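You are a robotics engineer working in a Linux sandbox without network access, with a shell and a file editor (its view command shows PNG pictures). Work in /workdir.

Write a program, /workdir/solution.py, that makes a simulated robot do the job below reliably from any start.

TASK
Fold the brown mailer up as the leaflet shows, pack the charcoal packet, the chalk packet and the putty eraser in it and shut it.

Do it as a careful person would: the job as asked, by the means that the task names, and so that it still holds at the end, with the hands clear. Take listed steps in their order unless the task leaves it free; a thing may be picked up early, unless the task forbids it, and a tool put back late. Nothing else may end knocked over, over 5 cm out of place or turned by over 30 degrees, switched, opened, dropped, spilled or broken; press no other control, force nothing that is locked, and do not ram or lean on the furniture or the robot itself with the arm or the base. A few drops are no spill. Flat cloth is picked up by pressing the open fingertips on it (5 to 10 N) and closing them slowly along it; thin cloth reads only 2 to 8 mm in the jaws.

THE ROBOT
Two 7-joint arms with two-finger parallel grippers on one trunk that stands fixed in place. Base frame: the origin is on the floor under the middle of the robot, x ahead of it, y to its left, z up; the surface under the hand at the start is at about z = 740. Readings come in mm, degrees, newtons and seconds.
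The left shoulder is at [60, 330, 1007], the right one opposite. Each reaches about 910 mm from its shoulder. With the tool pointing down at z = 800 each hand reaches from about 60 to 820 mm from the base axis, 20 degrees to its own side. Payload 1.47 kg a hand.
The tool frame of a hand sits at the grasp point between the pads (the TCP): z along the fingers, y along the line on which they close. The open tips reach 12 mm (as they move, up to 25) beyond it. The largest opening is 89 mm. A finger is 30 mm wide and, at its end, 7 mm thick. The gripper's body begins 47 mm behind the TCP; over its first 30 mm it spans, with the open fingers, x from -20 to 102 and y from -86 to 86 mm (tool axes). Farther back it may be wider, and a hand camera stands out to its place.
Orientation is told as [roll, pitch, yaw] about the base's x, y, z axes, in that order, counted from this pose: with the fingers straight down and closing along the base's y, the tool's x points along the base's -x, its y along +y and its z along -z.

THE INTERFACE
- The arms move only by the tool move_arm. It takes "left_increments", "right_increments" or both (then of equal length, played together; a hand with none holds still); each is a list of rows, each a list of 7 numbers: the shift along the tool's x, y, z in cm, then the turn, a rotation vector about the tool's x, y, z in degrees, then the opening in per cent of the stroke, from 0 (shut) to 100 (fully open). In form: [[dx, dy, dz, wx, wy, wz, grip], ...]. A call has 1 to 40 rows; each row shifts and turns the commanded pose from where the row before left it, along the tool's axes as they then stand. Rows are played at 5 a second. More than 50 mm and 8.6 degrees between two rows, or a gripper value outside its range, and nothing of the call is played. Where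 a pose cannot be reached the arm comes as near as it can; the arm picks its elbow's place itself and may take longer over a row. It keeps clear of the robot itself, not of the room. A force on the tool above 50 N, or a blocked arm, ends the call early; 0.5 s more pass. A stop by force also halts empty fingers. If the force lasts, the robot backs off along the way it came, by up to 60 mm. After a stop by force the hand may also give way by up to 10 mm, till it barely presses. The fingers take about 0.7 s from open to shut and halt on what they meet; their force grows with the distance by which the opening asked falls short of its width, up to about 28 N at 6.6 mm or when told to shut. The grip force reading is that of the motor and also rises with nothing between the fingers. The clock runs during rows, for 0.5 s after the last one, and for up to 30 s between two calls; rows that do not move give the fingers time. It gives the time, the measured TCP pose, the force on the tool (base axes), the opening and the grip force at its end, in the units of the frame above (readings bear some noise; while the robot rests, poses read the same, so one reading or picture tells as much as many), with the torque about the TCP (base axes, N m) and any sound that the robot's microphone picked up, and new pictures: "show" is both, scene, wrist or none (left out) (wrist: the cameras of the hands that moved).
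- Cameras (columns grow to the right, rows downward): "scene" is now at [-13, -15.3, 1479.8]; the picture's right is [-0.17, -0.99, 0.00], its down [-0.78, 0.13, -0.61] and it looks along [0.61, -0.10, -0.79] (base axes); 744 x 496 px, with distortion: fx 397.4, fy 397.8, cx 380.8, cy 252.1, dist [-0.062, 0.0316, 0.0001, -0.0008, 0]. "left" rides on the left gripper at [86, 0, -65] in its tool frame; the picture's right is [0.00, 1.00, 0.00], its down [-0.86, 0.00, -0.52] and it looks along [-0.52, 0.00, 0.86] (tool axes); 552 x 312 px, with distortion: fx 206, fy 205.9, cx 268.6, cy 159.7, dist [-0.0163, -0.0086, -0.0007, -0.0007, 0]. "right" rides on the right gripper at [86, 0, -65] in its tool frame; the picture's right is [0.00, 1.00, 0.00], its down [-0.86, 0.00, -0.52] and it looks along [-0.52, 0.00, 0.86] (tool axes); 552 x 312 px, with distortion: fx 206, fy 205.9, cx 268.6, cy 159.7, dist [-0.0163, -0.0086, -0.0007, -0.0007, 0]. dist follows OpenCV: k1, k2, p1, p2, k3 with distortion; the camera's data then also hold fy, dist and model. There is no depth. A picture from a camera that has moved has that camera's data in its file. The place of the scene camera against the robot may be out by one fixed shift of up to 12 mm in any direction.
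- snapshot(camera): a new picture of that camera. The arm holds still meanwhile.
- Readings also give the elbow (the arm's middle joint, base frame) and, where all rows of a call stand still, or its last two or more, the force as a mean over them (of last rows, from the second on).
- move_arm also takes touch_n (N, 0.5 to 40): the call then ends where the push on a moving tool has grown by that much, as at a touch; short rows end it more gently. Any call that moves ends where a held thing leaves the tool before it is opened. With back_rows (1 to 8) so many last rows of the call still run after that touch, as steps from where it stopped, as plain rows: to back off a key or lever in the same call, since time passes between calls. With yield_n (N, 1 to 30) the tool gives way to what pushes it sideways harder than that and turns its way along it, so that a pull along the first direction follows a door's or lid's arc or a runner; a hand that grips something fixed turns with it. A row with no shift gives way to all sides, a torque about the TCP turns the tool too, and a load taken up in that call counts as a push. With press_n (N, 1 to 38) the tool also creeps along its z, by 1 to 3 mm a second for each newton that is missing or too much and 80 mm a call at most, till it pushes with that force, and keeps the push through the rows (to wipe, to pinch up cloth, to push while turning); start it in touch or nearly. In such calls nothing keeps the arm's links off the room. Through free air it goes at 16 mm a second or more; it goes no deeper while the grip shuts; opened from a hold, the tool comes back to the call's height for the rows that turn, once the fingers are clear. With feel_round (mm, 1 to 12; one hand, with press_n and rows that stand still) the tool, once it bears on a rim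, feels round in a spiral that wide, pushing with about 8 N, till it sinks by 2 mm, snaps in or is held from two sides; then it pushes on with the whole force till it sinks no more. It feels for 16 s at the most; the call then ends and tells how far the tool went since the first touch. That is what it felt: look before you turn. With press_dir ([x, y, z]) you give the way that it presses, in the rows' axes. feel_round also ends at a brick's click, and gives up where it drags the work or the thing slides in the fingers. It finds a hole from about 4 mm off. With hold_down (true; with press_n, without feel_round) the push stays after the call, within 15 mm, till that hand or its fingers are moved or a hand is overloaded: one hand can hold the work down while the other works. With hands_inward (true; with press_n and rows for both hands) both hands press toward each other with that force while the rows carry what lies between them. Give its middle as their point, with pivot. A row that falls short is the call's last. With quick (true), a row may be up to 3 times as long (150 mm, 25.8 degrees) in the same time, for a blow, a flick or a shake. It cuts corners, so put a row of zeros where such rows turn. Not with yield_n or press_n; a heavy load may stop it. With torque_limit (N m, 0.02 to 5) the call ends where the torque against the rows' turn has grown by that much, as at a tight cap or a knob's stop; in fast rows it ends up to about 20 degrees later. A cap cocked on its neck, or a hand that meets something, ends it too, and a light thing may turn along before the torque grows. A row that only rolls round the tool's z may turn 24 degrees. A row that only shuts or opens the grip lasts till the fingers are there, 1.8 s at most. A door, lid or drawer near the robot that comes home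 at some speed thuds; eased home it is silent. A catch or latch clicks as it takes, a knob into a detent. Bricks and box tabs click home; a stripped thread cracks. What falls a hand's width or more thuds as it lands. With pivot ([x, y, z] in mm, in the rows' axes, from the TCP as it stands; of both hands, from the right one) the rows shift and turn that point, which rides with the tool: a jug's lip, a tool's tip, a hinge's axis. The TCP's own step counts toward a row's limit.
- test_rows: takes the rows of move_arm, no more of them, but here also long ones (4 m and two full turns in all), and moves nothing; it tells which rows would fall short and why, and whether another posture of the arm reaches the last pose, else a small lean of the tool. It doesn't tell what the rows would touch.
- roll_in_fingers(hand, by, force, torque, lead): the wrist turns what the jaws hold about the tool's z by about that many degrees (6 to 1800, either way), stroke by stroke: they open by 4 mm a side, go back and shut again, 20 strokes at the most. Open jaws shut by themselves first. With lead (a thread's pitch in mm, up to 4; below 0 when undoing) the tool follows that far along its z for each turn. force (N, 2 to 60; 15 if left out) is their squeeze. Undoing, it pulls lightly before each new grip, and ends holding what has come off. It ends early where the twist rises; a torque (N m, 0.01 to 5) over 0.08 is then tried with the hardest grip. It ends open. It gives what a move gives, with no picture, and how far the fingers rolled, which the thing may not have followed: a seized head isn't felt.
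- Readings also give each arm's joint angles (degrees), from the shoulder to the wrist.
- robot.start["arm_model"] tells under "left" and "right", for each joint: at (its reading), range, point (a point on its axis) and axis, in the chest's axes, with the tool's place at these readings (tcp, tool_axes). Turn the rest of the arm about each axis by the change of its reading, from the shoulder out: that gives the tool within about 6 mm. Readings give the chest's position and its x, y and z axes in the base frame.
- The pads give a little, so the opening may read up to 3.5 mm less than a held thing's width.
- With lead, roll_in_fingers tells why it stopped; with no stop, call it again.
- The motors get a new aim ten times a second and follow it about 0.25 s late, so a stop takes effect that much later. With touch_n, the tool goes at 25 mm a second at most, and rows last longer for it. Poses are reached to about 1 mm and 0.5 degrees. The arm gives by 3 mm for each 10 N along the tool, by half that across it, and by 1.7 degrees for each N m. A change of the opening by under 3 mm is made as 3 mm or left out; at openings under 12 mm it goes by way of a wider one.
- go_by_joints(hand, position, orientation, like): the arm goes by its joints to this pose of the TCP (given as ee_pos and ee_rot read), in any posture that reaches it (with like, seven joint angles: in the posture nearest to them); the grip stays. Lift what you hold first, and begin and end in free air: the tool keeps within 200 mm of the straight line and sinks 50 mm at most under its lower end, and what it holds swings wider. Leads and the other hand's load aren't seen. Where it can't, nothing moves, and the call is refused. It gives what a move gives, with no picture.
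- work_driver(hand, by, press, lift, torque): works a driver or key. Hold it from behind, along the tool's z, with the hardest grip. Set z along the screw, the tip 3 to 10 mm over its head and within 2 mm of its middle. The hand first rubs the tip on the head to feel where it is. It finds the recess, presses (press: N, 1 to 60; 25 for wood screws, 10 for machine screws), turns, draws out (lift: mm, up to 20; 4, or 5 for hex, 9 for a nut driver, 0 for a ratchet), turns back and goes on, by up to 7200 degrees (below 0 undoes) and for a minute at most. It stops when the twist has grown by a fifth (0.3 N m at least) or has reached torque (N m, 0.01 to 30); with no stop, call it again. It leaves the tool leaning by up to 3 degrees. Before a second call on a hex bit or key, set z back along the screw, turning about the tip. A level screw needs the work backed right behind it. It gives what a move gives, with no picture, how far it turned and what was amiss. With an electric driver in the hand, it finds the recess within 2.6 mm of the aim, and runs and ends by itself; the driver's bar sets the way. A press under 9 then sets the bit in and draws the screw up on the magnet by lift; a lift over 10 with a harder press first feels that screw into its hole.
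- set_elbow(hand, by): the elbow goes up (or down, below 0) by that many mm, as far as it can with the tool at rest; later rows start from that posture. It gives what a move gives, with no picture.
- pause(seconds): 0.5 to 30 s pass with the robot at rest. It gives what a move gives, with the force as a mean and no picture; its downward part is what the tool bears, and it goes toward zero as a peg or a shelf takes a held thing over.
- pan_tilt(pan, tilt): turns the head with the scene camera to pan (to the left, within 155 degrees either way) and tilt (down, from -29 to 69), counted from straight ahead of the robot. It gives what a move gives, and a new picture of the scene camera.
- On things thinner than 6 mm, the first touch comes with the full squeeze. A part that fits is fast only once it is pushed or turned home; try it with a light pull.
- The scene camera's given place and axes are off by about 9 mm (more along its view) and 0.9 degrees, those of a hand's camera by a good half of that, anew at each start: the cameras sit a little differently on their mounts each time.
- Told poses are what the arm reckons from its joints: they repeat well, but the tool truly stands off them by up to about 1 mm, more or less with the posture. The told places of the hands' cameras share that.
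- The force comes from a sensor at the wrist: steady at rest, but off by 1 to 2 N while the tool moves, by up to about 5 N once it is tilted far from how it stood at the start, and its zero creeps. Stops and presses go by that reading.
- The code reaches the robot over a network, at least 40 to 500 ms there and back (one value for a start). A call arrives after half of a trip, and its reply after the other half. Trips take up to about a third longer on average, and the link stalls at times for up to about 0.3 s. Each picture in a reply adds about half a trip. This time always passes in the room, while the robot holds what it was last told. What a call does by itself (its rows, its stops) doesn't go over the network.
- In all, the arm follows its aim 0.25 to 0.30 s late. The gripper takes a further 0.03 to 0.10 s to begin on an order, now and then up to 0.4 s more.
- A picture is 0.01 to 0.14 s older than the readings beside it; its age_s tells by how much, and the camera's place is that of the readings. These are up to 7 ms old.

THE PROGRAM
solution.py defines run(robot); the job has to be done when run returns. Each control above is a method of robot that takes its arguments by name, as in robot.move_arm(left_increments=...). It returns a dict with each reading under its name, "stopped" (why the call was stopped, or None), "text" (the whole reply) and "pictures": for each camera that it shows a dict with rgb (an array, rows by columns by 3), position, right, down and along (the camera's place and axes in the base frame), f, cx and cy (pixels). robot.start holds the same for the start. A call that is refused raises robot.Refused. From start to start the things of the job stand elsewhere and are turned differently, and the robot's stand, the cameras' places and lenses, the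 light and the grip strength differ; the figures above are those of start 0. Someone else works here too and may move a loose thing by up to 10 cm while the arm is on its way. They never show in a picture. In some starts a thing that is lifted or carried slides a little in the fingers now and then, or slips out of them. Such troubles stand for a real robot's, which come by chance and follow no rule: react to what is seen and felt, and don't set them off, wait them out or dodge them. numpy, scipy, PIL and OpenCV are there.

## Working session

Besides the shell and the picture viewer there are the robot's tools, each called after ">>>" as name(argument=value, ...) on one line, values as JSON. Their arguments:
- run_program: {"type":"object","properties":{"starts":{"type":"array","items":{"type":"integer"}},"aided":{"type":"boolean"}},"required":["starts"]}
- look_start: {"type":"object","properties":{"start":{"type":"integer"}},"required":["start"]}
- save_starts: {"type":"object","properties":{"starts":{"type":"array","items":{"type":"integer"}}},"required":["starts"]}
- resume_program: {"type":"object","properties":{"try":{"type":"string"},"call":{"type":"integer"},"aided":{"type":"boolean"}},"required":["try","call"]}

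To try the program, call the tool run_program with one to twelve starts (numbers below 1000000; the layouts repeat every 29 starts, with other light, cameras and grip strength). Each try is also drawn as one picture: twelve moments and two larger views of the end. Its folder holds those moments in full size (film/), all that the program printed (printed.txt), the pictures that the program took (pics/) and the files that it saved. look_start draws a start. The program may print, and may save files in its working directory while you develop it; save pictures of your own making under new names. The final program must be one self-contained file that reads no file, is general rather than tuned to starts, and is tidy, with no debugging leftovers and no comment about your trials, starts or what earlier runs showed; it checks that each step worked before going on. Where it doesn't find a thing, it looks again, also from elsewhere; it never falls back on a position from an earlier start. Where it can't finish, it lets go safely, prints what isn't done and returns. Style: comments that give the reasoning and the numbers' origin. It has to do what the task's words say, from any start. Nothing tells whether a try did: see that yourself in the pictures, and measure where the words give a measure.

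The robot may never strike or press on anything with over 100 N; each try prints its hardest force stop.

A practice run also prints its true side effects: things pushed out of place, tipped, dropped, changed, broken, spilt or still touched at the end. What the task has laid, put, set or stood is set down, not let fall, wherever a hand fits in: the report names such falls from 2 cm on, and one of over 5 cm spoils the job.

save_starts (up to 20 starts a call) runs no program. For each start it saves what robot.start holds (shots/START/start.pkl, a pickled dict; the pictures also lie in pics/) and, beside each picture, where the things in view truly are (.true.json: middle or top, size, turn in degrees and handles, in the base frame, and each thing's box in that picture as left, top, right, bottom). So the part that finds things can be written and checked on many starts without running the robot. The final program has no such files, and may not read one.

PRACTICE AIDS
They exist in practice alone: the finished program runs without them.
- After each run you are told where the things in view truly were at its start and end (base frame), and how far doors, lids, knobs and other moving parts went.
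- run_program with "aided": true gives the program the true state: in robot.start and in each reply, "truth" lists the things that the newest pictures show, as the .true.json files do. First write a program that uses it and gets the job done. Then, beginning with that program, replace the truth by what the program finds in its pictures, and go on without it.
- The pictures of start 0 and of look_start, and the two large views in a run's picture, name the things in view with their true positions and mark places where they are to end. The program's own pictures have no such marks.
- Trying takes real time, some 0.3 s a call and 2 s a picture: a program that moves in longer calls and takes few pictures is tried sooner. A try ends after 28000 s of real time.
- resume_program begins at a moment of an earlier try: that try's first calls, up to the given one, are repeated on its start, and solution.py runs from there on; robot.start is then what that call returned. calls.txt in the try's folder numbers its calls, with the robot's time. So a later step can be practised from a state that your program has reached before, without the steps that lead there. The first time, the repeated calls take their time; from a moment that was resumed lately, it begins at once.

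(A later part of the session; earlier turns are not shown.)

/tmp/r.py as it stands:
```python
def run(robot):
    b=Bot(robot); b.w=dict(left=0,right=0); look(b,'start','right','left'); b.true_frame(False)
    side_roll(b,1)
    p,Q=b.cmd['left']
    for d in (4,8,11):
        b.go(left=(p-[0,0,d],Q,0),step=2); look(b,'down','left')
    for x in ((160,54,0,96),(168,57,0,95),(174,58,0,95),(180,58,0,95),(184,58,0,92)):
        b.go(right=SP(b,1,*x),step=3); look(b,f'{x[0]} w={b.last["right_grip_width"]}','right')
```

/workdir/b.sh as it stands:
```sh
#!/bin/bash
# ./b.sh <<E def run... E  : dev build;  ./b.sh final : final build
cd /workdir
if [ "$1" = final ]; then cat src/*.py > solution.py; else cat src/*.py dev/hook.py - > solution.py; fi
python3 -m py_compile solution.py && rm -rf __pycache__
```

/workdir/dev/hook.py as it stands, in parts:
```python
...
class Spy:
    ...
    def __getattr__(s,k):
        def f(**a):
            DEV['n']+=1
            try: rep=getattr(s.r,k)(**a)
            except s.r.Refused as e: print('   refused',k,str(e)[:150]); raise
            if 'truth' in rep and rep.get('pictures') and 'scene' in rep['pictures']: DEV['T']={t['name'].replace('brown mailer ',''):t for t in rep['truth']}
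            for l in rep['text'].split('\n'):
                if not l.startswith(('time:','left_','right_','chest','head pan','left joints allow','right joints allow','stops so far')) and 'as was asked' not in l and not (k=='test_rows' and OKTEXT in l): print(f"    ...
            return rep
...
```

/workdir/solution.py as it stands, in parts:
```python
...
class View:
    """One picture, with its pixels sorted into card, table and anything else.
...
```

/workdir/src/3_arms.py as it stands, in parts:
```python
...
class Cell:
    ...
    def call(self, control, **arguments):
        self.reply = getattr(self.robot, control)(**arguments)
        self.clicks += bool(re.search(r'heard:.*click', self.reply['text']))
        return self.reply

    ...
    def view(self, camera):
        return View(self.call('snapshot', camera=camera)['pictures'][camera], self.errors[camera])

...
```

>>> run_program(starts=[20], aided=true)

```text
start 20: the program crashed; ended at 13 s after 4 calls; force stops 0; side effects: none; picture: runs/064_start20/film.png
truly, at the start (base frame, mm): brown mailer middle [491.0, 218.0, 741.0], turned -146.0 degrees; charcoal packet middle [632.0, -206.0, 757.0], turned -104.0 degrees; brown mailer inside top [493.0, 214.0, 743.0], turned -146.0 degrees; chalk packet middle [550.0, -180.0, 757.0], turned -108.0 degrees; putty eraser middle [472.0, -155.0, 757.0], turned -111.0 degrees; brown mailer front wall middle [442.0, 290.0, 741.0], turned to 0.0 degrees (shut 90.0, open 0.0); brown mailer back wall middle [540.0, 144.0, 741.0], turned to -0.0 degrees (shut 90.0, open 0.0); brown mailer right outer wall middle [383.0, 145.0, 741.0], turned to -0.0 degrees (shut 90.0, open 0.0); brown mailer left outer wall middle [599.0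, 290.0, 741.0], turned to -0.0 degrees (shut 90.0, open 0.0); brown mailer right front ear middle [349.0, 227.0, 741.0], turned to -0.0 degrees (shut 90.0, open 0.0); brown mailer left front ear middle [536.0, 352.0, 741.0], turned to -0.0 degrees (shut 90.0, open 0.0); goods board middle [554.0, -181.0, 750.0], turned -108.0 degrees; brown mailer right back ear middle [446.0, 83.0, 741.0], turned to 0.0 degrees (shut 90.0, open 0.0); brown mailer left back ear middle [633.0, 209.0, 741.0], turned to 0.0 degrees (shut 90.0, open 0.0); brown mailer right wall top middle [350.0, 123.0, 741.0], turned to 0.0 degrees (shut 90.0, open 0.0); brown mailer left wall top middle [632.0, 312.0, 741.0], turned to 0.0 degrees (shut 90.0, open 0.0)
truly, at the end (base frame, mm): brown mailer middle [491.0, 218.0, 741.0], turned -146.0 degrees; charcoal packet middle [632.0, -206.0, 757.0], turned -104.0 degrees; brown mailer inside top [493.0, 214.0, 743.0], turned -146.0 degrees; chalk packet middle [550.0, -180.0, 757.0], turned -108.0 degrees; putty eraser middle [472.0, -155.0, 757.0], turned -111.0 degrees; brown mailer left front ear middle [536.0, 352.0, 741.0], turned to -0.0 degrees (shut 90.0, open 0.0); brown mailer front wall middle [442.0, 290.0, 741.0], turned to 0.0 degrees (shut 90.0, open 0.0); goods board middle [554.0, -181.0, 750.0], turned -108.0 degrees; brown mailer right front ear middle [349.0, 227.0, 741.0], turned to -0.0 degrees (shut 90.0, open 0.0); brown mailer left outer wall middle [599.0, 290.0, 741.0], turned to -0.0 degrees (shut 90.0, open 0.0); brown mailer left wall top middle [632.0, 312.0, 741.0], turned to 0.0 degrees (shut 90.0, open 0.0); brown mailer left inner wall middle [664.0, 334.0, 741.0], turned to 0.0 degrees (shut 90.0, open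 0.0)
truly, parts that move: brown mailer front wall turns from 90 (shut) to 0 (open) degrees: 0 at the start, 0 to 0 on the way, 0 at the end; brown mailer back wall turns from 90 (shut) to 0 (open) degrees: -0 at the start, -0 to -0 on the way, -0 at the end; brown mailer right outer wall turns from 90 (shut) to 0 (open) degrees: -0 at the start, -0 to -0 on the way, -0 at the end; brown mailer left outer wall turns from 90 (shut) to 0 (open) degrees: -0 at the start, -0 to -0 on the way, -0 at the end; brown mailer right front ear turns from 90 (shut) to 0 (open) degrees: -0 at the start, -0 to -0 on the way, -0 at the end; brown mailer left front ear turns from 90 (shut) to 0 (open) degrees: -0 at the start, -0 to -0 on the way, -0 at the end; brown mailer right back ear turns from 90 (shut) to 0 (open) degrees: 0 at the start, 0 to 0 on the way, 0 at the end; brown mailer left back ear turns from 90 (shut) to 0 (open) degrees: 0 at the start, 0 to 0 on the way, 0 at the end
   >4 snap taken
Traceback (most recent call last):
  File "solution.py", line 876, in run
    survey(cell); save(cell,'survey')
    ~~~~~~^^^^^^
  File "solution.py", line 805, in survey
    scenes = [find_blank(cell), *calibrate(cell)]
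                                 ~~~~~~~~~^^^^^^
  File "solution.py", line 696, in calibrate
    hand.swing(hand.pose(tip, down(camera), WIDE, frame=frame))
    ~~~~~~~~~~^^^^^^^^^^^^^^^^^^^^^^^^^^^^^^^^^^^^^^^^^^^^^^^^^
  File "solution.py", line 568, in swing
    for joints in self.chain.postures([pose, *path], np.radians(self.reading('joint angles')))[:5]:
                                                                ~~~~~~~~~~~~^^^^^^^^^^^^^^^^
  File "solution.py", line 481, in reading
    return np.array(self.cell.reply[f'{self.name}_{name}'], float)
                    ~~~~~~~~~~~~~~~^^^^^^^^^^^^^^^^^^^^^^^
KeyError: 'right_joint angles'
```

```bash
cd /workdir && python3 - <<'E'
import re
p='src/3_arms.py'; s=open(p).read()
s=s.replace("return View(self.call('snapshot', camera=camera)['pictures'][camera], self.errors[camera])","return View(self.robot.snapshot(camera=camera)['pictures'][camera], self.errors[camera])")
open(p,'w').write(s)
p='dev/hook.py'; s=open(p).read()
s=s.replace("'stops so far'))","'stops so far','taken'))")
open(p,'w').write(s)
E
sed -n '/^_slide=slide/,$p' solution.py > /tmp/r.py; ./b.sh < /tmp/r.py
```

```text
(no output)
```

>>> run_program(starts=[20], aided=true)

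```text
start 20: the program ran to its end; ended at 129 s after 73 calls; force stops 0; side effects: none; picture: runs/065_start20/film.png
truly, at the start (base frame, mm): brown mailer middle [491.0, 218.0, 741.0], turned -146.0 degrees; charcoal packet middle [632.0, -206.0, 757.0], turned -104.0 degrees; brown mailer inside top [493.0, 214.0, 743.0], turned -146.0 degrees; chalk packet middle [550.0, -180.0, 757.0], turned -108.0 degrees; putty eraser middle [472.0, -155.0, 757.0], turned -111.0 degrees; brown mailer front wall middle [442.0, 290.0, 741.0], turned to 0.0 degrees (shut 90.0, open 0.0); brown mailer back wall middle [540.0, 144.0, 741.0], turned to -0.0 degrees (shut 90.0, open 0.0); brown mailer right outer wall middle [383.0, 145.0, 741.0], turned to -0.0 degrees (shut 90.0, open 0.0); brown mailer left outer wall middle [599.0, 290.0, 741.0], turned to -0.0 degrees (shut 90.0, open 0.0); brown mailer right front ear middle [349.0, 227.0, 741.0], turned to -0.0 degrees (shut 90.0, open 0.0); brown mailer left front ear middle [536.0, 352.0, 741.0], turned to -0.0 degrees (shut 90.0, open 0.0); goods board middle [554.0, -181.0, 750.0], turned -108.0 degrees; brown mailer right back ear middle [446.0, 83.0, 741.0], turned to 0.0 degrees (shut 90.0, open 0.0); brown mailer left back ear middle [633.0, 209.0, 741.0], turned to 0.0 degrees (shut 90.0, open 0.0); brown mailer right wall top middle [350.0, 123.0, 741.0], turned to 0.0 degrees (shut 90.0, open 0.0); brown mailer left wall top middle [632.0, 312.0, 741.0], turned to 0.0 degrees (shut 90.0, open 0.0)
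truly, at the end (base frame, mm): brown mailer middle [432.0, 217.0, 742.0], turned -82.0 degrees; charcoal packet middle [632.0, -206.0, 757.0], turned -104.0 degrees; brown mailer inside top [436.0, 217.0, 743.0], turned -82.0 degrees; chalk packet middle [550.0, -180.0, 757.0], turned -108.0 degrees; putty eraser middle [472.0, -155.0, 757.0], turned -111.0 degrees; brown mailer left inner wall middle [401.0, 423.0, 742.0], turned to 0.0 degrees (shut 90.0, open 0.0); brown mailer right inner wall middle [462.0, 10.0, 742.0], turned to -0.0 degrees (shut 90.0, open 0.0); brown mailer left wall top middle [407.0, 385.0, 742.0], turned to 0.1 degrees (shut 90.0, open 0.0); brown mailer right wall top middle [457.0, 49.0, 742.0], turned to 0.1 degrees (shut 90.0, open 0.0); brown mailer left outer wall middle [413.0, 345.0, 742.0], turned to 0.0 degrees (shut 90.0, open 0.0); brown mailer right front ear middle [363.0, 93.0, 742.0], turned to 0.0 degrees (shut 90.0, open 0.0); brown mailer right outer wall middle [451.0, 88.0, 741.0], turned to -0.0 degrees (shut 90.0, open 0.0); brown mailer left front ear middle [330.0, 316.0, 742.0], turned to 0.0 degrees (shut 90.0, open 0.0); brown mailer left back ear middle [501.0, 341.0, 742.0], turned to 0.0 degrees (shut 90.0, open 0.0); brown mailer right back ear middle [534.0, 118.0, 742.0], turned to 0.0 degrees (shut 90.0, open 0.0); goods board middle [554.0, -181.0, 750.0], turned -108.0 degrees
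truly, parts that move: brown mailer front wall turns from 90 (shut) to 0 (open) degrees: 0 at the start, 0 to 0 on the way, 0 at the end; brown mailer back wall turns from 90 (shut) to 0 (open) degrees: -0 at the start, -0 to -0 on the way, -0 at the end; brown mailer right outer wall turns from 90 (shut) to 0 (open) degrees: -0 at the start, -0 to -0 on the way, -0 at the end; brown mailer left outer wall turns from 90 (shut) to 0 (open) degrees: -0 at the start, -0 to -0 on the way, 0 at the end; brown mailer right front ear turns from 90 (shut) to 0 (open) degrees: -0 at the start, -0 to -0 on the way, 0 at the end; brown mailer left front ear turns from 90 (shut) to 0 (open) degrees: -0 at the start, -0 to -0 on the way, 0 at the end; brown mailer right back ear turns from 90 (shut) to 0 (open) degrees: 0 at the start, 0 to 0 on the way, 0 at the end; brown mailer left back ear turns from 90 (shut) to 0 (open) degrees: 0 at the start, 0 to 0 on the way, 0 at the end
[20] calibrated {'scene': array([ 4.4,  4.3, 20.2, -0.1,  0.3,  1.1]), 'right': array([-0.2,  3.6,  3.4,  0.3,  0.4, -0.7]), 'left': array([-1.6,  3. ,  1.6, -0.2,  0.5,  0.1])} target [430. 215. -80.]  d[ 0.4 -0.6] -0.2
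   >23 test every row is in reach
   >26 test every row is in reach
[30] look n252 s0.22  |  d[ 1.  -0.5] -0.1
[37] look n86 s0.37  |  d[-0.5 -0.9] -0.9
   >41 test every row is in reach
   >43 test every row is in reach
[47] look n260 s0.23  |  d[-0. -1.] -0.2
[54] look n323 s0.25  |  d[-0.  -0.6] -0.2
   >58 test every row is in reach
   >60 test every row is in reach
[64] look n266 s0.23  |  d[-0.  -0.3] -0.1
[71] look n321 s0.24  |  d[-0.1 -0.7] -0.2
== survey done at call 73 t=129s real=183s
```

```bash
cd /workdir && python3 -c "
import cv2,numpy as np,glob
f=sorted(glob.glob('runs/065_start20/pics/*scene.png')); print(f)
ims=[cv2.resize(cv2.imread(x),(496,331)) for x in f[:1]+f[2:4]+f[5:9]+f[-1:]]+[cv2.resize(cv2.imread('runs/065_start20/room.png'),(496,331))]
cv2.imwrite('v.png',np.vstack([np.hstack(ims[i:i+3]) for i in (0,3,6)]))
"; sed -n 25,40p runs/065_start20/calls.txt
```

```text
['runs/065_start20/pics/000_scene.png', 'runs/065_start20/pics/005_scene.png', 'runs/065_start20/pics/006_scene.png', 'runs/065_start20/pics/012_scene.png', 'runs/065_start20/pics/018_scene.png', 'runs/065_start20/pics/025_scene.png', 'runs/065_start20/pics/026_scene.png', 'runs/065_start20/pics/036_scene.png', 'runs/065_start20/pics/045_scene.png', 'runs/065_start20/pics/056_scene.png', 'runs/065_start20/pics/064_scene.png', 'runs/065_start20/pics/075_scene.png', 'runs/065_start20/pics/083_scene.png']
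25 61.9 s go_by_joints
26 62.2 s test_rows
27 65.5 s move_arm
28 65.9 s snapshot
29 66.4 s snapshot
30 67.0 s snapshot
31 69.2 s move_arm
32 71.3 s move_arm
33 78.4 s move_arm
34 80.5 s move_arm
35 80.9 s snapshot
36 81.5 s snapshot
37 82.0 s snapshot
38 83.9 s move_arm
39 85.6 s move_arm
40 87.1 s go_by_joints
```

View /workdir/v.png

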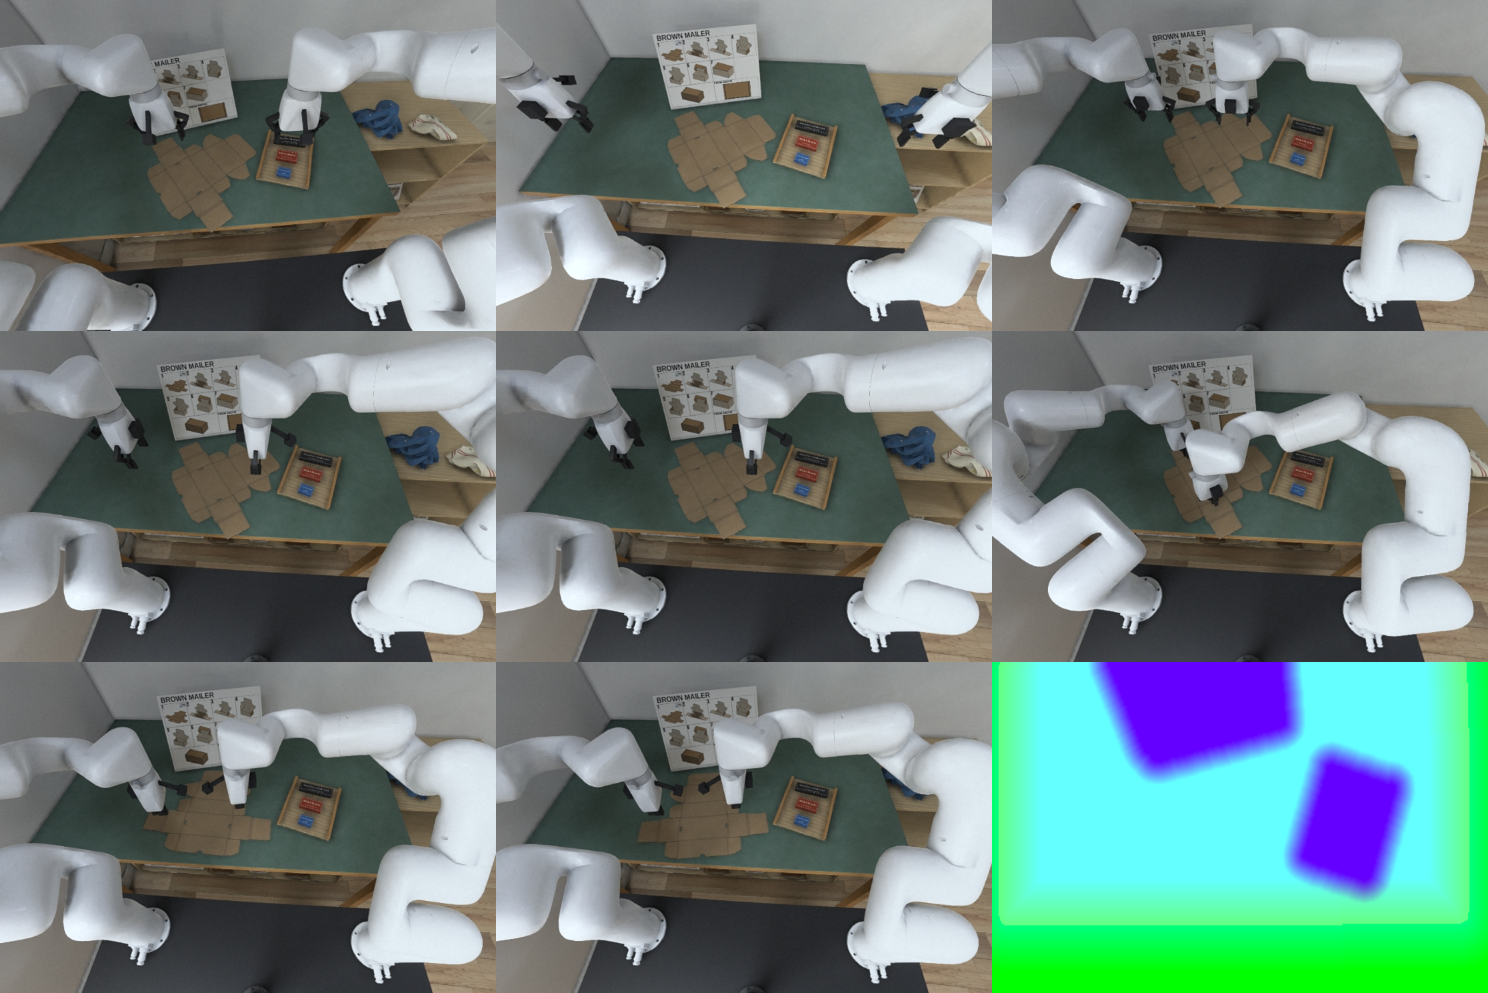

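```bash
cd /workdir && for r in 024 025 028 034; do echo == $r; cut -c1-200 runs/${r}_*/printed.txt | head -24; done; sed -n '/^def run/,$p' runs/024_*/solution.py | cut -c1-250
```

```text
== 024
frame [488.7 147.2 740. ] -90.1
place left [112. -53. -88. 111. -55.  79. -50.] [112. -52. -89. 111. -53.  78. -51.] [-0.4  0.4  0. ]
place right [-12.  41.  61.  89. -37.  72. 145.] [-10.  39.  57.  90. -34.  70. 143.] [-0.4 -0.2 -0.3]
[7] pushed  [  1.2 -20.7   2. ]
frame [468.4 146.3 740. ] -89.1
place left [ 128.  -45. -111.  113.   -2.   50.  -77.] [ 127.  -47. -109.  112.   -5.   50.  -75.] [0.8 0.9 0.2]
hold left [27.3 78.9 11.8] [ 1.9  1.2 32.8]
place right [ 25.  16.  30. 115. -15.  49. 153.] [ 26.  16.  29. 115. -15.  49. 153.] [-0.2 -0.2  0.3]
   > stopped in row 4 (right hand): the force on the tool changed
-0.3329574138742828
[18] lifted r:[ 27.7 -52.7  54.9] F[  4.1 -15.1  11.8] F=48 LO=1 RO=1 [-1.4  3.4  1. ]
[20] rest r:[ 29.7 -83.1  49.7] F[0.  0.  0.2] F=21 LO=1 RO=1 [-1.4  3.4  2. ]
OFF right 12.5 2.0
[23] over r:[ 28.6 -12.6  35.1] F[  3.9 -28.8   5.8] B=10 F=122 LO=2 RO=2 LFe=-2 RFe=-2 [-2.2  7.  11. ]
   > stopped in row 7 (right hand): the held thing left the tool; the commanded pose is now the measured one
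[25] rest r:[ 33.1 -29.4  55.2] F[-0.  -0.9 -0.1] B=9 F=88 LO=2 RO=2 LFe=-1 RFe=-1 [-2.2  7.   9. ]
2.8
   > right hand out of reach, approached as far as the arm can: row 16 (row 16: the arm is stretched; short by 3.0 mm and 1.0 degrees)
[29] prebent r:[ 34.3 -10.3 107.7] F[-1.8 -6.   1.2] B=43 F=76 LO=3 RO=3 LFe=-1 RFe=-1 [-0.2  7.7 37. ]
OFF left 20.0 2.2
[33] rest B=8 F=72 LO=1 RO=1 LFe=-1 RFe=-1 [ -1.6 -19.3   9. ]
place right [131. -50. -98. 126. -43.  41. 145.] [131. -47. -99. 127. -40.  39. 142.] [0.3 0.1 0. ]
hold right [184.1  -2.6   7.3] [ 0.6 -1.8 19.2]
place left [ 137.  -63. -132.   66.   13.   74. -104.] [ 137.  -64. -130.   65.   10.   74. -103.] [ 0.  -0.8 -0.6]
== 025
[2] under r:[  30.2 -114.1    5.3] F[ 0.3 -2.1  0.5] B=2 F=27 LO=0 RO=0 [-0.3 -0.1  3. ]
[4] prebent r:[ 29.5 -39.4 126.9] F[-0.5 -1.5 -0.7] B=47 F=36 LO=5 RO=6 [ 0.  15.9 39. ]
[6] rest r:[  29.6 -146.    26.7] F[ 0.3 -0.1  0.6] B=18 F=23 LO=4 RO=4 [-0.2  1.9 18. ]
OFF left 19.4 1.6
[8] rest B=18 F=23 LO=1 RO=1 [-3.3 -3.  18. ]
OFF left 18.5 1.5
hold left [ 7.  26.  12.3] [ 1.1 -0.1 26.1]
[13] held r:[  29.7 -145.9   26.7] F[ 0.2 -0.2  0.7] B=19 F=22 [-2.4 -5.   1. ]
[15] over r:[ 29.4 -19.1  41.5] F[ 0.5 -1.3  2.9] B=18 F=132 [-0.2  0.9  1. ]
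[17] rest r:[ 29.4 -89.7  44.3] F[ 0.1 -0.2  0.5] B=18 F=78 [-0.2  0.9  1. ]
hold right [184.5   0.3   7.8] [-1.5  0.  19.5]
[25] held B=17 F=78 [-0.1  0.1  2. ]
[28] under l:[-61.1 256.1  16.8] F[-0.2 -0.1  0.1]  [ 0.1 -4.7  2. ]
[30] over l:[-52.7 -92.  134.3] F[-0.2  0.2  1.2] F=78 Lid=8 Tuck=0 RBe=-1 [ 0.1 -4.7  2. ]
[33] rest l:[-173.6  159.1  166.8] F[-0.  -0.4  0.4] B=78 F=78 Tuck=0 LBe=-1 RBe=-1 [ 0.1 -4.7  2. ]
== 028
[1] start l:[628.6 329.2 906.9] F[-0.4 -0.2  0.3] B=78 F=78 Tuck=0 LBe=-1 RBe=-1 [472. 149. 742.]
hold right [29.   0.9 11.5] [ 1.1 -0.6 29.9]
[9] held r:[29.   0.9 11.5] F[ 1.2 -0.6 30. ] B=77 F=78 Lid=1 RBe=-1 [-1.7  1.4  1. ]
[13] ear F l:[-65.9 -23.6  41.4] F[-0.8  0.7  0.8] B=77 F=74 Lid=1 LBe=-1 RBe=-1 LFe=137 [-0.5  0.4  1. ]
[15] rest l:[-159.7  -16.1   53.1] F[0.  0.2 0.2] B=77 F=71 LBe=-1 RBe=-1 LFe=80 [-0.5  0.4  1. ]
[18] ear B l:[-65.7  24.2  35.6] F[-0.5 -0.4  1.1] B=71 F=71 LBe=136 RBe=-1 LFe=80 [-0.5  0.4  1. ]
[20] rest l:[-159.4   17.    46.3] F[-0.  -0.1  0.3] B=69 F=71 LBe=80 RBe=-1 LFe=80 [-0.5  0.4  1. ]
== 034
[1] start l:[482.3 310.5 786.6] F[-0.1 -0.1  0.2] B=69 F=71 LBe=80 RBe=-1 LFe=80 [473. 151. 741.]
OFF right 17.1 1.6
[4] free l:[-199.9   17.4  136.2] F[-0.1  0.2  0.3] LBe=80 RBe=-1 LFe=80 [ 3.5 -1.8  1. ]
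[9] pinched 3.2 l:[-89.4   1.9  26.6] F[-0.4 -1.1  3.7] B=69 F=71 Lid=1 LBe=82 LFe=82 [6.4 1.  1. ]
[11] down l:[-86.2   3.3  18.3] F[ 1.7 -3.  18.2] B=76 F=81 Lid=1 LBe=86 LFe=86 [6.4 1.  2. ]
[14] pressed l:[-86.4   3.2   5.5] F[ 1.3  1.6 34.7] B=90 F=93 Lid=1 LBe=89 RBe=-1 LFe=89 [4.3 0.1 2. ]
[18] ear F r:[ 67.5 -17.9  33.6] F[0.5 0.7 0.3] B=91 F=93 RBe=-1 LFe=89 RFe=147 [-2.7  1.5  2. ]
[20] rest r:[160.1 -11.   44.2] F[-0.1  0.   0. ] B=91 F=93 LBe=89 RBe=-1 LFe=89 RFe=92 [-1.9 -1.6  2. ]
[23] ear B r:[66.6 16.3 27.9] F[ 0.7 -0.6  0.2] B=91 F=93 RBe=145 LFe=89 RFe=100 [-1.9 -1.6  2. ]
[25] rest r:[160.6   7.9  38.1] F[ 0.3 -0.5  0.2] B=91 F=93 RBe=85 LFe=89 RFe=68 [-0.9 -2.6  2. ]
def run(robot):
    b=Bot(robot); b.true_frame()
    R=down(0)
    place(b,'left',b.P([-160,70,150],R)); place(b,'right',b.P([160,70,150],R))
    b.go(left=b.P([-160,66,0.5],R),right=b.P([160,66,0.5],R))
    b.go(left=b.P([-160,35,0.5],R),right=b.P([160,35,0.5],R),step=5)
    b.go(left=b.P([-160,45,150],R),right=b.P([200,45,150],R),show='both'); b.log('pushed'); b.true_frame()
    front(b); prebend(b); back(b)
```

```bash
cd /workdir && for r in 036 049 053 054 055; do echo == $r; cut -c1-175 runs/${r}_*/printed.txt | grep -v posture | head -19 | sed -E 's/ (Lid|Tuck|LW|RW)=-?[0-9]//g'; done; sed -n '/^def run/,$p' runs/053_*/solution.py | cut -c1-250
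```

```text
== 036
[1] start r:[478.2  -2.2 904.1] F[-0.2 -0.2  0. ] l:[470.1 233.5 758.3] F[-2.9 -1.8 17.9] B=76 F=81 LBe=86 LFe=86 [472. 141. 742.]
[5] ear B r:[68.  26.6 35.5] F[ 1.7 -0.8  0.7] B=77 F=82 LO=1 LBe=88 RBe=141 LFe=88 [-3.   0.1  2. ]
[7] rest r:[199.3  27.2 135.5] F[ 0.4 -0.6  0. ] B=78 F=83 LO=1 LBe=88 LFe=88 [-3.   0.1  2. ]
[11] ear F r:[ 72.  -30.7  50.5] F[0.3 0.9 0.5] B=79 F=84 LO=1 LBe=91 RBe=81 LFe=90 RFe=144 [-7.   0.3  1. ]
[13] rest r:[149.8 -24.8  80.5] F[-0.1 -0.2  0.1] B=80 F=84 LO=1 LBe=90 RBe=81 LFe=90 RFe=84 [-7.   0.3  1. ]
[13]  l:[-96.1   3.7  15.2] F[-1.   0.9  8.4] B=80 F=84 LO=1 LBe=90 RBe=81 LFe=90 RFe=84 [-7.   0.3  1. ]
0.7430227508825737 [ 0.6 -0.9  4.4]
[20] lifted r:[163.7   1.   68.6] F[ 4.7 -1.4  5.9] F=85 LO=1 LBe=91 RBe=81 LFe=92 RFe=84 RT=10 RI=50 [-2.4 -0.5  1. ]
[22] rest r:[211.9   0.2  65.7] F[-0.1 -0.2  0.2] B=81 F=85 LO=1 LBe=91 LFe=91 RT=-0 RI=23 [-2.4 -0.5  1. ]
[22]  l:[-90.6   2.1  14.5] F[-2.8  0.1  8. ] B=81 F=85 LO=1 LBe=91 LFe=91 RT=-0 RI=23 [-2.4 -0.5  1. ]
[24] under r:[237.6   1.4   5.9] F[ 7.3 -1.2 12. ] B=81 F=86 LO=0 RO=1 LBe=91 LFe=91 RT=2 RI=25 [ 0.6 -0.4  1. ]
[26] raised r:[ 78.9  -0.2 118.6] F[ 0.9 -0.1  0.6] F=86 LO=0 RO=85 LBe=90 RBe=88 LFe=91 RFe=89 RT=7 RI=35 [ 1.6 -0.5  1. ]
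[28] level r:[49.2 -1.3 83.7] F[-0.1 -1.3  2.1] LO=0 RO=90 LBe=90 RBe=90 LFe=90 RFe=90 RT=20 RI=75 [ 1.6 -0.5  1. ]
[30] open r:[82.5  0.6 85.6] F[ 0.1 -0.6  1.3] F=86 LO=0 RO=40 LBe=90 RBe=81 LFe=90 RFe=84 RT=16 RI=89 [ 1.6 -0.5  1. ]
[33] 20 w=51.3 g=10.1 r:[71.1  0.8 76.7] F[10.5 -5.9 25.2] LO=0 RO=52 LBe=90 RBe=124 LFe=90 RFe=125 RT=16 RI=103 [ 1.6 -0.5  1. ]
== 049
[1] start r:[455.6 -30.5 890.6] F[0.  0.2 0. ] l:[470.4 237.  755.2] F[0.6 1.  8.6] B=80 F=84 LO=1 LBe=90 LFe=90 RFe=84 [472. 148. 741.]
[4] up l:[-90.    1.5  81.6] F[-0.1 -0.1 -0.4] B=80 F=84 LO=1 LBe=90 LFe=90 [-0.4 -1.6 68. ]
[7] down l:[-89.1   2.   11.3] F[-1.9 -2.5 13.5] r:[226.    1.6  44.1] F[ 1.2 -0.5 -0.1] B=84 F=89 LO=1 RO=18 LBe=91 LFe=91 RT=8.3 RI=7.5 [ 0.7 -0.7  2. ]
[9] 40 r:[192.5   1.1  88.9] F[ 0.7 -0.1 -0.4] B=85 F=90 LO=1 RO=39 LBe=91 LFe=91 RT=8.9 RI=8.2 [ 0.7 -0.7  2. ]
[11] 60 r:[155.8   1.4 114.8] F[ 0.8 -0.3 -0.1] B=85 F=90 LO=1 RO=60 LBe=90 LFe=91 RT=7.9 RI=7.2 [ 0.7 -0.7  2. ]
   > right hand out of reach, approached as far as the arm can: row 4 (row 4: joint 1, 7 at its end (1 is at the shoulder); short by 4.0 mm and 1.0 degrees)
[13] 80 r:[125.6   0.1 112. ] F[ 1.  -0.2  0.6] B=85 F=90 LO=1 RO=75 LBe=90 LFe=90 RFe=88 RT=6.6 RI=6.0 [ 0.7 -0.7  1. ]
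   > right hand out of reach, approached as far as the arm can: row 1 (row 1: joint 1, 7 at its end (1 is at the shoulder); short by 8.0 mm and 2.0 degrees)
[15] 90 r:[125.5   0.1 112. ] F[ 0.8 -0.1  0.5] B=86 F=90 LO=1 RO=75 LBe=90 LFe=90 RFe=88 RT=6.6 RI=6.0 [ 0.7 -0.7  2. ]
   > right hand out of reach, approached as far as the arm can: row 6 (row 6: joint 1, 7 at its end (1 is at the shoulder); short by 6.0 mm and 1.0 degrees)
[17] t20 r:[108.6  -0.6 106.6] F[ 0.8 -0.5  0.4] F=90 LO=1 RO=83 LBe=90 RBe=88 LFe=90 RFe=89 RT=5.5 RI=4.9 [ 0.7 -0.7  2. ]
   > right hand out of reach, approached as far as the arm can: row 4 (row 4: joint 1, 7 at its end (1 is at the shoulder); short by 6.0 mm and 1.0 degrees)
[19] t35 r:[100.6  -0.5 103.4] F[ 0.9 -0.5  0.4] B=86 F=91 LO=1 RO=88 LBe=90 LFe=90 RFe=89 RT=5.1 RI=4.5 [ 0.7 -0.7  2. ]
   > right hand out of reach, approached as far as the arm can: row 3 (row 3: joint 1, 7 at its end (1 is at the shoulder); short by 6.0 mm and 1.0 degrees)
[21] t50 r:[95.5 -0.9 99.9] F[ 1.3 -0.4  0.5] B=86 F=91 LO=1 RO=90 LBe=90 LFe=90 RT=5.7 RI=4.4 [ 0.7 -0.7  2. ]
== 053
[1] start r:[478.   52.8 844.4] F[-0.2 -1.1  0.8] l:[468.9 236.  750.1] F[-0.8  0.3  8.7] F=90 LO=1 RO=90 LBe=90 RBe=90 LFe=90 RFe=90 RT=8.0 RI=6.7 [470. 147. 741.]
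[3] up l:[-90.5   2.4   9.8] F[-0.   1.2  3. ] B=86 F=91 LO=1 RO=90 LBe=90 LFe=90 RFe=90 RT=7.3 RI=6.4 [-0.4 -0.3  2. ]
[5] 6 r:[ 92.7   2.5 106.4] F[ 1.  -0.5 -0.1] B=86 F=91 LO=1 RO=90 LBe=90 LFe=90 RT=4.1 RI=3.5 [-1.4 -1.3  2. ]
[7] open r:[109.    6.5  89.7] F[ 1.1 -0.4  0.2] B=86 F=91 LO=1 RO=90 LBe=90 LFe=90 RT=5.1 RI=4.3 [-1.4 -1.3  2. ]
[9] 30 w=47.6 r:[96.5  6.3 87.1] F[ 2.8 -0.7  1.5] B=86 F=91 LO=1 RO=90 LBe=90 LFe=90 RT=18.4 RI=11.8 [-1.4 -1.3  2. ]
[11] 50 w=47.6 r:[87.3  6.1 81.1] F[ 2.7 -0.5  1.9] B=86 F=91 LO=1 RO=90 LBe=91 LFe=91 RT=39.0 RI=11.8 [-1.4 -1.3  2. ]
[13] 65 w=44.9 r:[81.3  5.7 76.8] F[ 2.6 -0.4  2. ] B=86 F=91 LO=1 RO=90 LBe=91 LFe=91 RT=55.8 RI=11.0 [-1.4 -1.3  2. ]
[15] 80 w=44.9 r:[77.8  5.5 69.1] F[ 1.4 -0.1  1.9] B=86 F=91 LO=1 RO=90 LBe=91 LFe=91 RFe=90 RT=75.5 RI=9.4 [-1.4 -1.3  2. ]
[17] 100 w=48.1 r:[75.3  4.9 59.5] F[0.2 0.3 1.9] B=86 F=91 LO=0 RO=90 LBe=90 LFe=90 RFe=90 RT=95.0 RI=8.4 [-1.4 -1.3  1. ]
[19] 120 w=48.1 r:[73.8  3.8 48.9] F[-0.4  1.   2.4] B=86 F=91 LO=0 RO=90 LBe=90 LFe=90 RFe=90 RT=98.6 RI=22.9 [-1.4 -1.3  1. ]
[21] 135 w=45.3 r:[74.8  2.7 39.3] F[-0.8 -0.5  1.6] B=86 F=91 LO=0 RO=90 LBe=90 LFe=90 RFe=90 RT=98.5 RI=36.5 [-0.4 -1.3  2. ]
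[23] 150 w=35.6 r:[78.3  2.2 30.5] F[-1.  -0.4  1.2] B=86 F=91 LO=0 RO=90 LBe=90 LFe=90 RFe=90 RT=98.3 RI=52.3 [-0.4 -1.3  2. ]
[25] 160 w=29.2 r:[81.4  1.8 23.5] F[-0.9 -0.4  1.2] B=86 F=91 LO=0 RO=90 LBe=90 LFe=90 RFe=90 RT=98.2 RI=62.0 [-0.4 -1.3  2. ]
[27] 168 w=26.0 r:[82.1  1.8 22.9] F[-0.5 -1.8  8.9] B=86 F=91 LO=0 RO=89 LBe=90 LFe=90 RFe=89 RT=96.5 RI=66.4 [-0.4 -1.3  1. ]
[29] 174 w=22.8 r:[84.   2.  23.3] F[-0.6 -1.9 11. ] B=86 F=91 LO=0 RO=89 LBe=90 LFe=90 RFe=89 RT=86.5 RI=80.1 [-0.4 -1.3  1. ]
[31] 180 w=18.4 r:[86.5  2.  23.3] F[-1.1 -2.3 13.1] B=87 F=91 LO=0 RO=89 LBe=90 LFe=90 RFe=89 RT=76.3 RI=95.1 [-0.4 -1.3  1. ]
[33] 184 w=9.2 r:[89.3  2.5 22.6] F[ 3.5 -4.4 15.1] B=87 F=91 LO=0 RO=90 LBe=90 LFe=90 RFe=90 RT=72.2 RI=108.0 [-1.4 -0.3  1. ]
== 054
[1] start r:[477.   57.4 762.6] F[-4.1 -3.9 15.1] l:[467.8 237.3 749.5] F[1.5 1.3 1.3] B=87 F=91 LO=0 RO=90 LBe=90 LFe=90 RFe=90 RT=72.3 RI=107.8 [470. 148. 742.]
   > heard: click
[3] 9.7 0.7 r:[91.5  1.6 15.5] F[-0.8 -0.5  0. ] B=87 F=91 LO=0 RO=90 LBe=90 LFe=90 RFe=90 RT=82.0 RI=98.3 [ 1.  -0.9  2. ]
[5] 12.4 0.0 r:[89.6  1.  15.5] F[ 0.1 -0.2  0.5] F=91 LO=0 RO=90 LBe=90 RBe=89 LFe=90 RFe=90 RT=82.0 RI=97.4 [ 1.  -0.9  2. ]
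[7] 16.3 0.0 r:[87.6  1.  15.4] F[ 0.3 -0.2  0.4] B=87 F=91 LO=0 RO=90 LBe=90 LFe=90 RFe=90 RT=82.0 RI=97.4 [ 1.  -0.9  2. ]
[9] 20.5 0.0 r:[85.7  1.3 15.4] F[ 0.4 -0.2  0.4] B=87 F=91 LO=0 RO=90 LBe=90 LFe=90 RFe=90 RT=82.0 RI=97.4 [-0.  -0.8  2. ]
[11] 29.9 0.1 r:[81.2  1.4 15.9] F[ 0.1 -0.3  0.3] B=87 F=91 LO=0 RO=90 LBe=90 LFe=90 RFe=90 RT=82.0 RI=97.4 [ 1.  -0.9  2. ]
[13] 14.0 0.2 r:[88.6  1.4 15.5] F[ 0.4 -0.3  0.3] B=87 F=91 LO=0 RO=90 LBe=90 LFe=90 RFe=90 RT=82.0 RI=97.4 [-0.  -0.8  2. ]
[15] 10.8 0.1 r:[90.7  1.6 15.3] F[-0.1 -0.2  0.3] F=91 LO=0 RO=90 LBe=90 RBe=89 LFe=90 RFe=90 RT=82.0 RI=97.4 [ 1.  -0.9  2. ]
[17] 9.2 27.7 r:[91.1  1.7 15.3] F[ 0.5 -0.4  1.4] B=87 F=91 LO=0 RO=90 LBe=90 LFe=90 RFe=90 RT=82.2 RI=98.2 [-0.  -0.8  1. ]
[19] 40.5 0.0 r:[86.7  1.5 16.3] F[-0.  -0.3  0.4] B=87 F=91 LO=0 RO=90 LBe=90 LFe=90 RFe=90 RT=82.2 RI=97.2 [ 1.  -0.9  2. ]
== 055
[1] start r:[476.   61.4 756.3] F[-0.3  0.   0.5] l:[467.8 237.1 749.4] F[-0.5  0.6  1.3] B=87 F=91 LO=0 RO=90 LBe=90 LFe=90 RFe=90 RT=82.2 RI=97.2 [469. 147. 742.]
[5] free r:[89.1  1.8 22.5] F[ 0.1 -0.3  0.3] B=88 F=91 RO=90 LBe=80 LFe=80 RFe=90 RT=82.4 RI=98.0 [-1.6  0.7  2. ]
[9] up r:[90.4  1.1 92.1] F[ 0.1 -0.3 -0.3] B=88 F=91 RO=90 RFe=90 RT=82.4 RI=98.0 [-0.  -0.7 71. ]
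[12] down r:[90.2  0.7 22.2] F[-0.2 -0.1  1.8] l:[-226.6    0.5   44.2] F[-0.5 -0.3  0. ] B=88 F=91 LO=16 RO=90 RFe=90 LT=9.1 RT=82.7 LI=8.3 RI=97.7 [-1.  -0.7  3. ]
[14] 90 l:[-95.3   1.  103.2] F[-0.8 -0.1  0.5] LO=90 RO=90 LBe=89 RBe=90 LFe=90 RFe=90 LT=4.5 RT=82.7 LI=3.8 RI=97.7 [-0.  -1.7  2. ]
[17] 100 l:[-75.    5.2  61.2] F[-0.2 -0.6  1.7] LO=90 RO=90 LBe=90 RBe=90 LFe=90 RFe=90 LT=91.9 RT=82.9 LI=9.1 RI=97.5 [-1.  -1.7  2. ]
[19] 160 l:[-81.5   1.9  25.2] F[1.1 0.3 0.8] F=89 LO=90 RO=90 LBe=90 RBe=90 LFe=90 RFe=90 LT=99.0 RT=83.0 LI=60.0 RI=97.4 [-1.  -1.7  2. ]
[21] 24.8 11.4 l:[-84.    2.3  25.1] F[2.4 0.2 3.6] F=89 LO=89 RO=90 LBe=89 RBe=90 LFe=89 RFe=90 LT=93.2 RT=83.0 LI=70.7 RI=97.4 [-1.  -0.7  2. ]
[23] 17.9 13.4 l:[-88.2   2.5  25.7] F[ 3.  -0.7  5.2] LO=89 RO=90 LBe=89 RBe=90 LFe=89 RFe=90 LT=74.6 RT=83.0 LI=97.7 RI=97.4 [-1.  -1.7  1. ]
[25] 9.2 27.7 l:[-90.6   2.9  25.5] F[ 1.4 -6.2 14. ] LO=90 RO=90 LBe=90 RBe=90 LFe=90 RFe=90 LT=71.2 RT=83.0 LI=108.9 RI=97.4 [-1.  -0.7  2. ]
[27] 9.7 2.2 l:[-90.3   2.   24.1] F[-0.2  0.3 -0.1] LO=90 RO=90 LBe=90 LFe=90 RFe=90 LT=79.5 RT=83.0 LI=100.8 RI=97.4 [-0.  -1.7  2. ]
[29] 29.9 1.0 l:[-80.    1.9  24.4] F[-0.9  0.1  0.1] B=88 F=89 LO=90 RO=90 LBe=90 LFe=90 RFe=90 LT=79.8 RT=83.0 LI=99.6 RI=97.4 [-0.  -1.7  2. ]
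['stopped', 'text', 'time', 'left_ee_pos', 'left_ee_rot', 'left_contact_force', 'left_mean force', 'left_ft_torque', 'left_grip_width', 'left_grip_force', 'left_joint angles',
   > heard: click
[33] free r:[210.8   1.2 161.1] F[-0.  -0.3  0.3] LO=90 RO=90 LBe=90 LFe=90 RFe=90 LT=80.3 RT=83.1 LI=99.1 RI=96.3 [-0.  -1.7  1. ]
def run(robot):
    b=Bot(robot); b.w=dict(left=0,right=0); look(b,'start','right','left'); b.true_frame(False)
    s=1; h='right'; P=lambda *x:TP(b,s,*x)
    p,Q=b.meas('left'); b.go(left=(p+[0,0,2],Q,0),step=8); look(b,'up','left')
    b.go(right=[P(6,25,45,None)],step=8); look(b,'6',h)
    b.go(right=[P(6,25,45,126)],step=3); look(b,'open',h)
    for x in ((30,25,45,113),(50,25,45,103),(65,26,42,97),(80,28,38,96),(100,33,28,96),(120,40,18,96),(135,46,10,96),(150,50,3,96),(160,54,0,96),(168,57,0,95),(174,58,0,95),(180,58,0,95),(184,58,0,92)):
        b.go(right=[P(*x)],step=3); look(b,f'{x[0]} w={b.last[h+"_grip_width"]}',h)
        if abs(b.F(h)[2])>18: break
```

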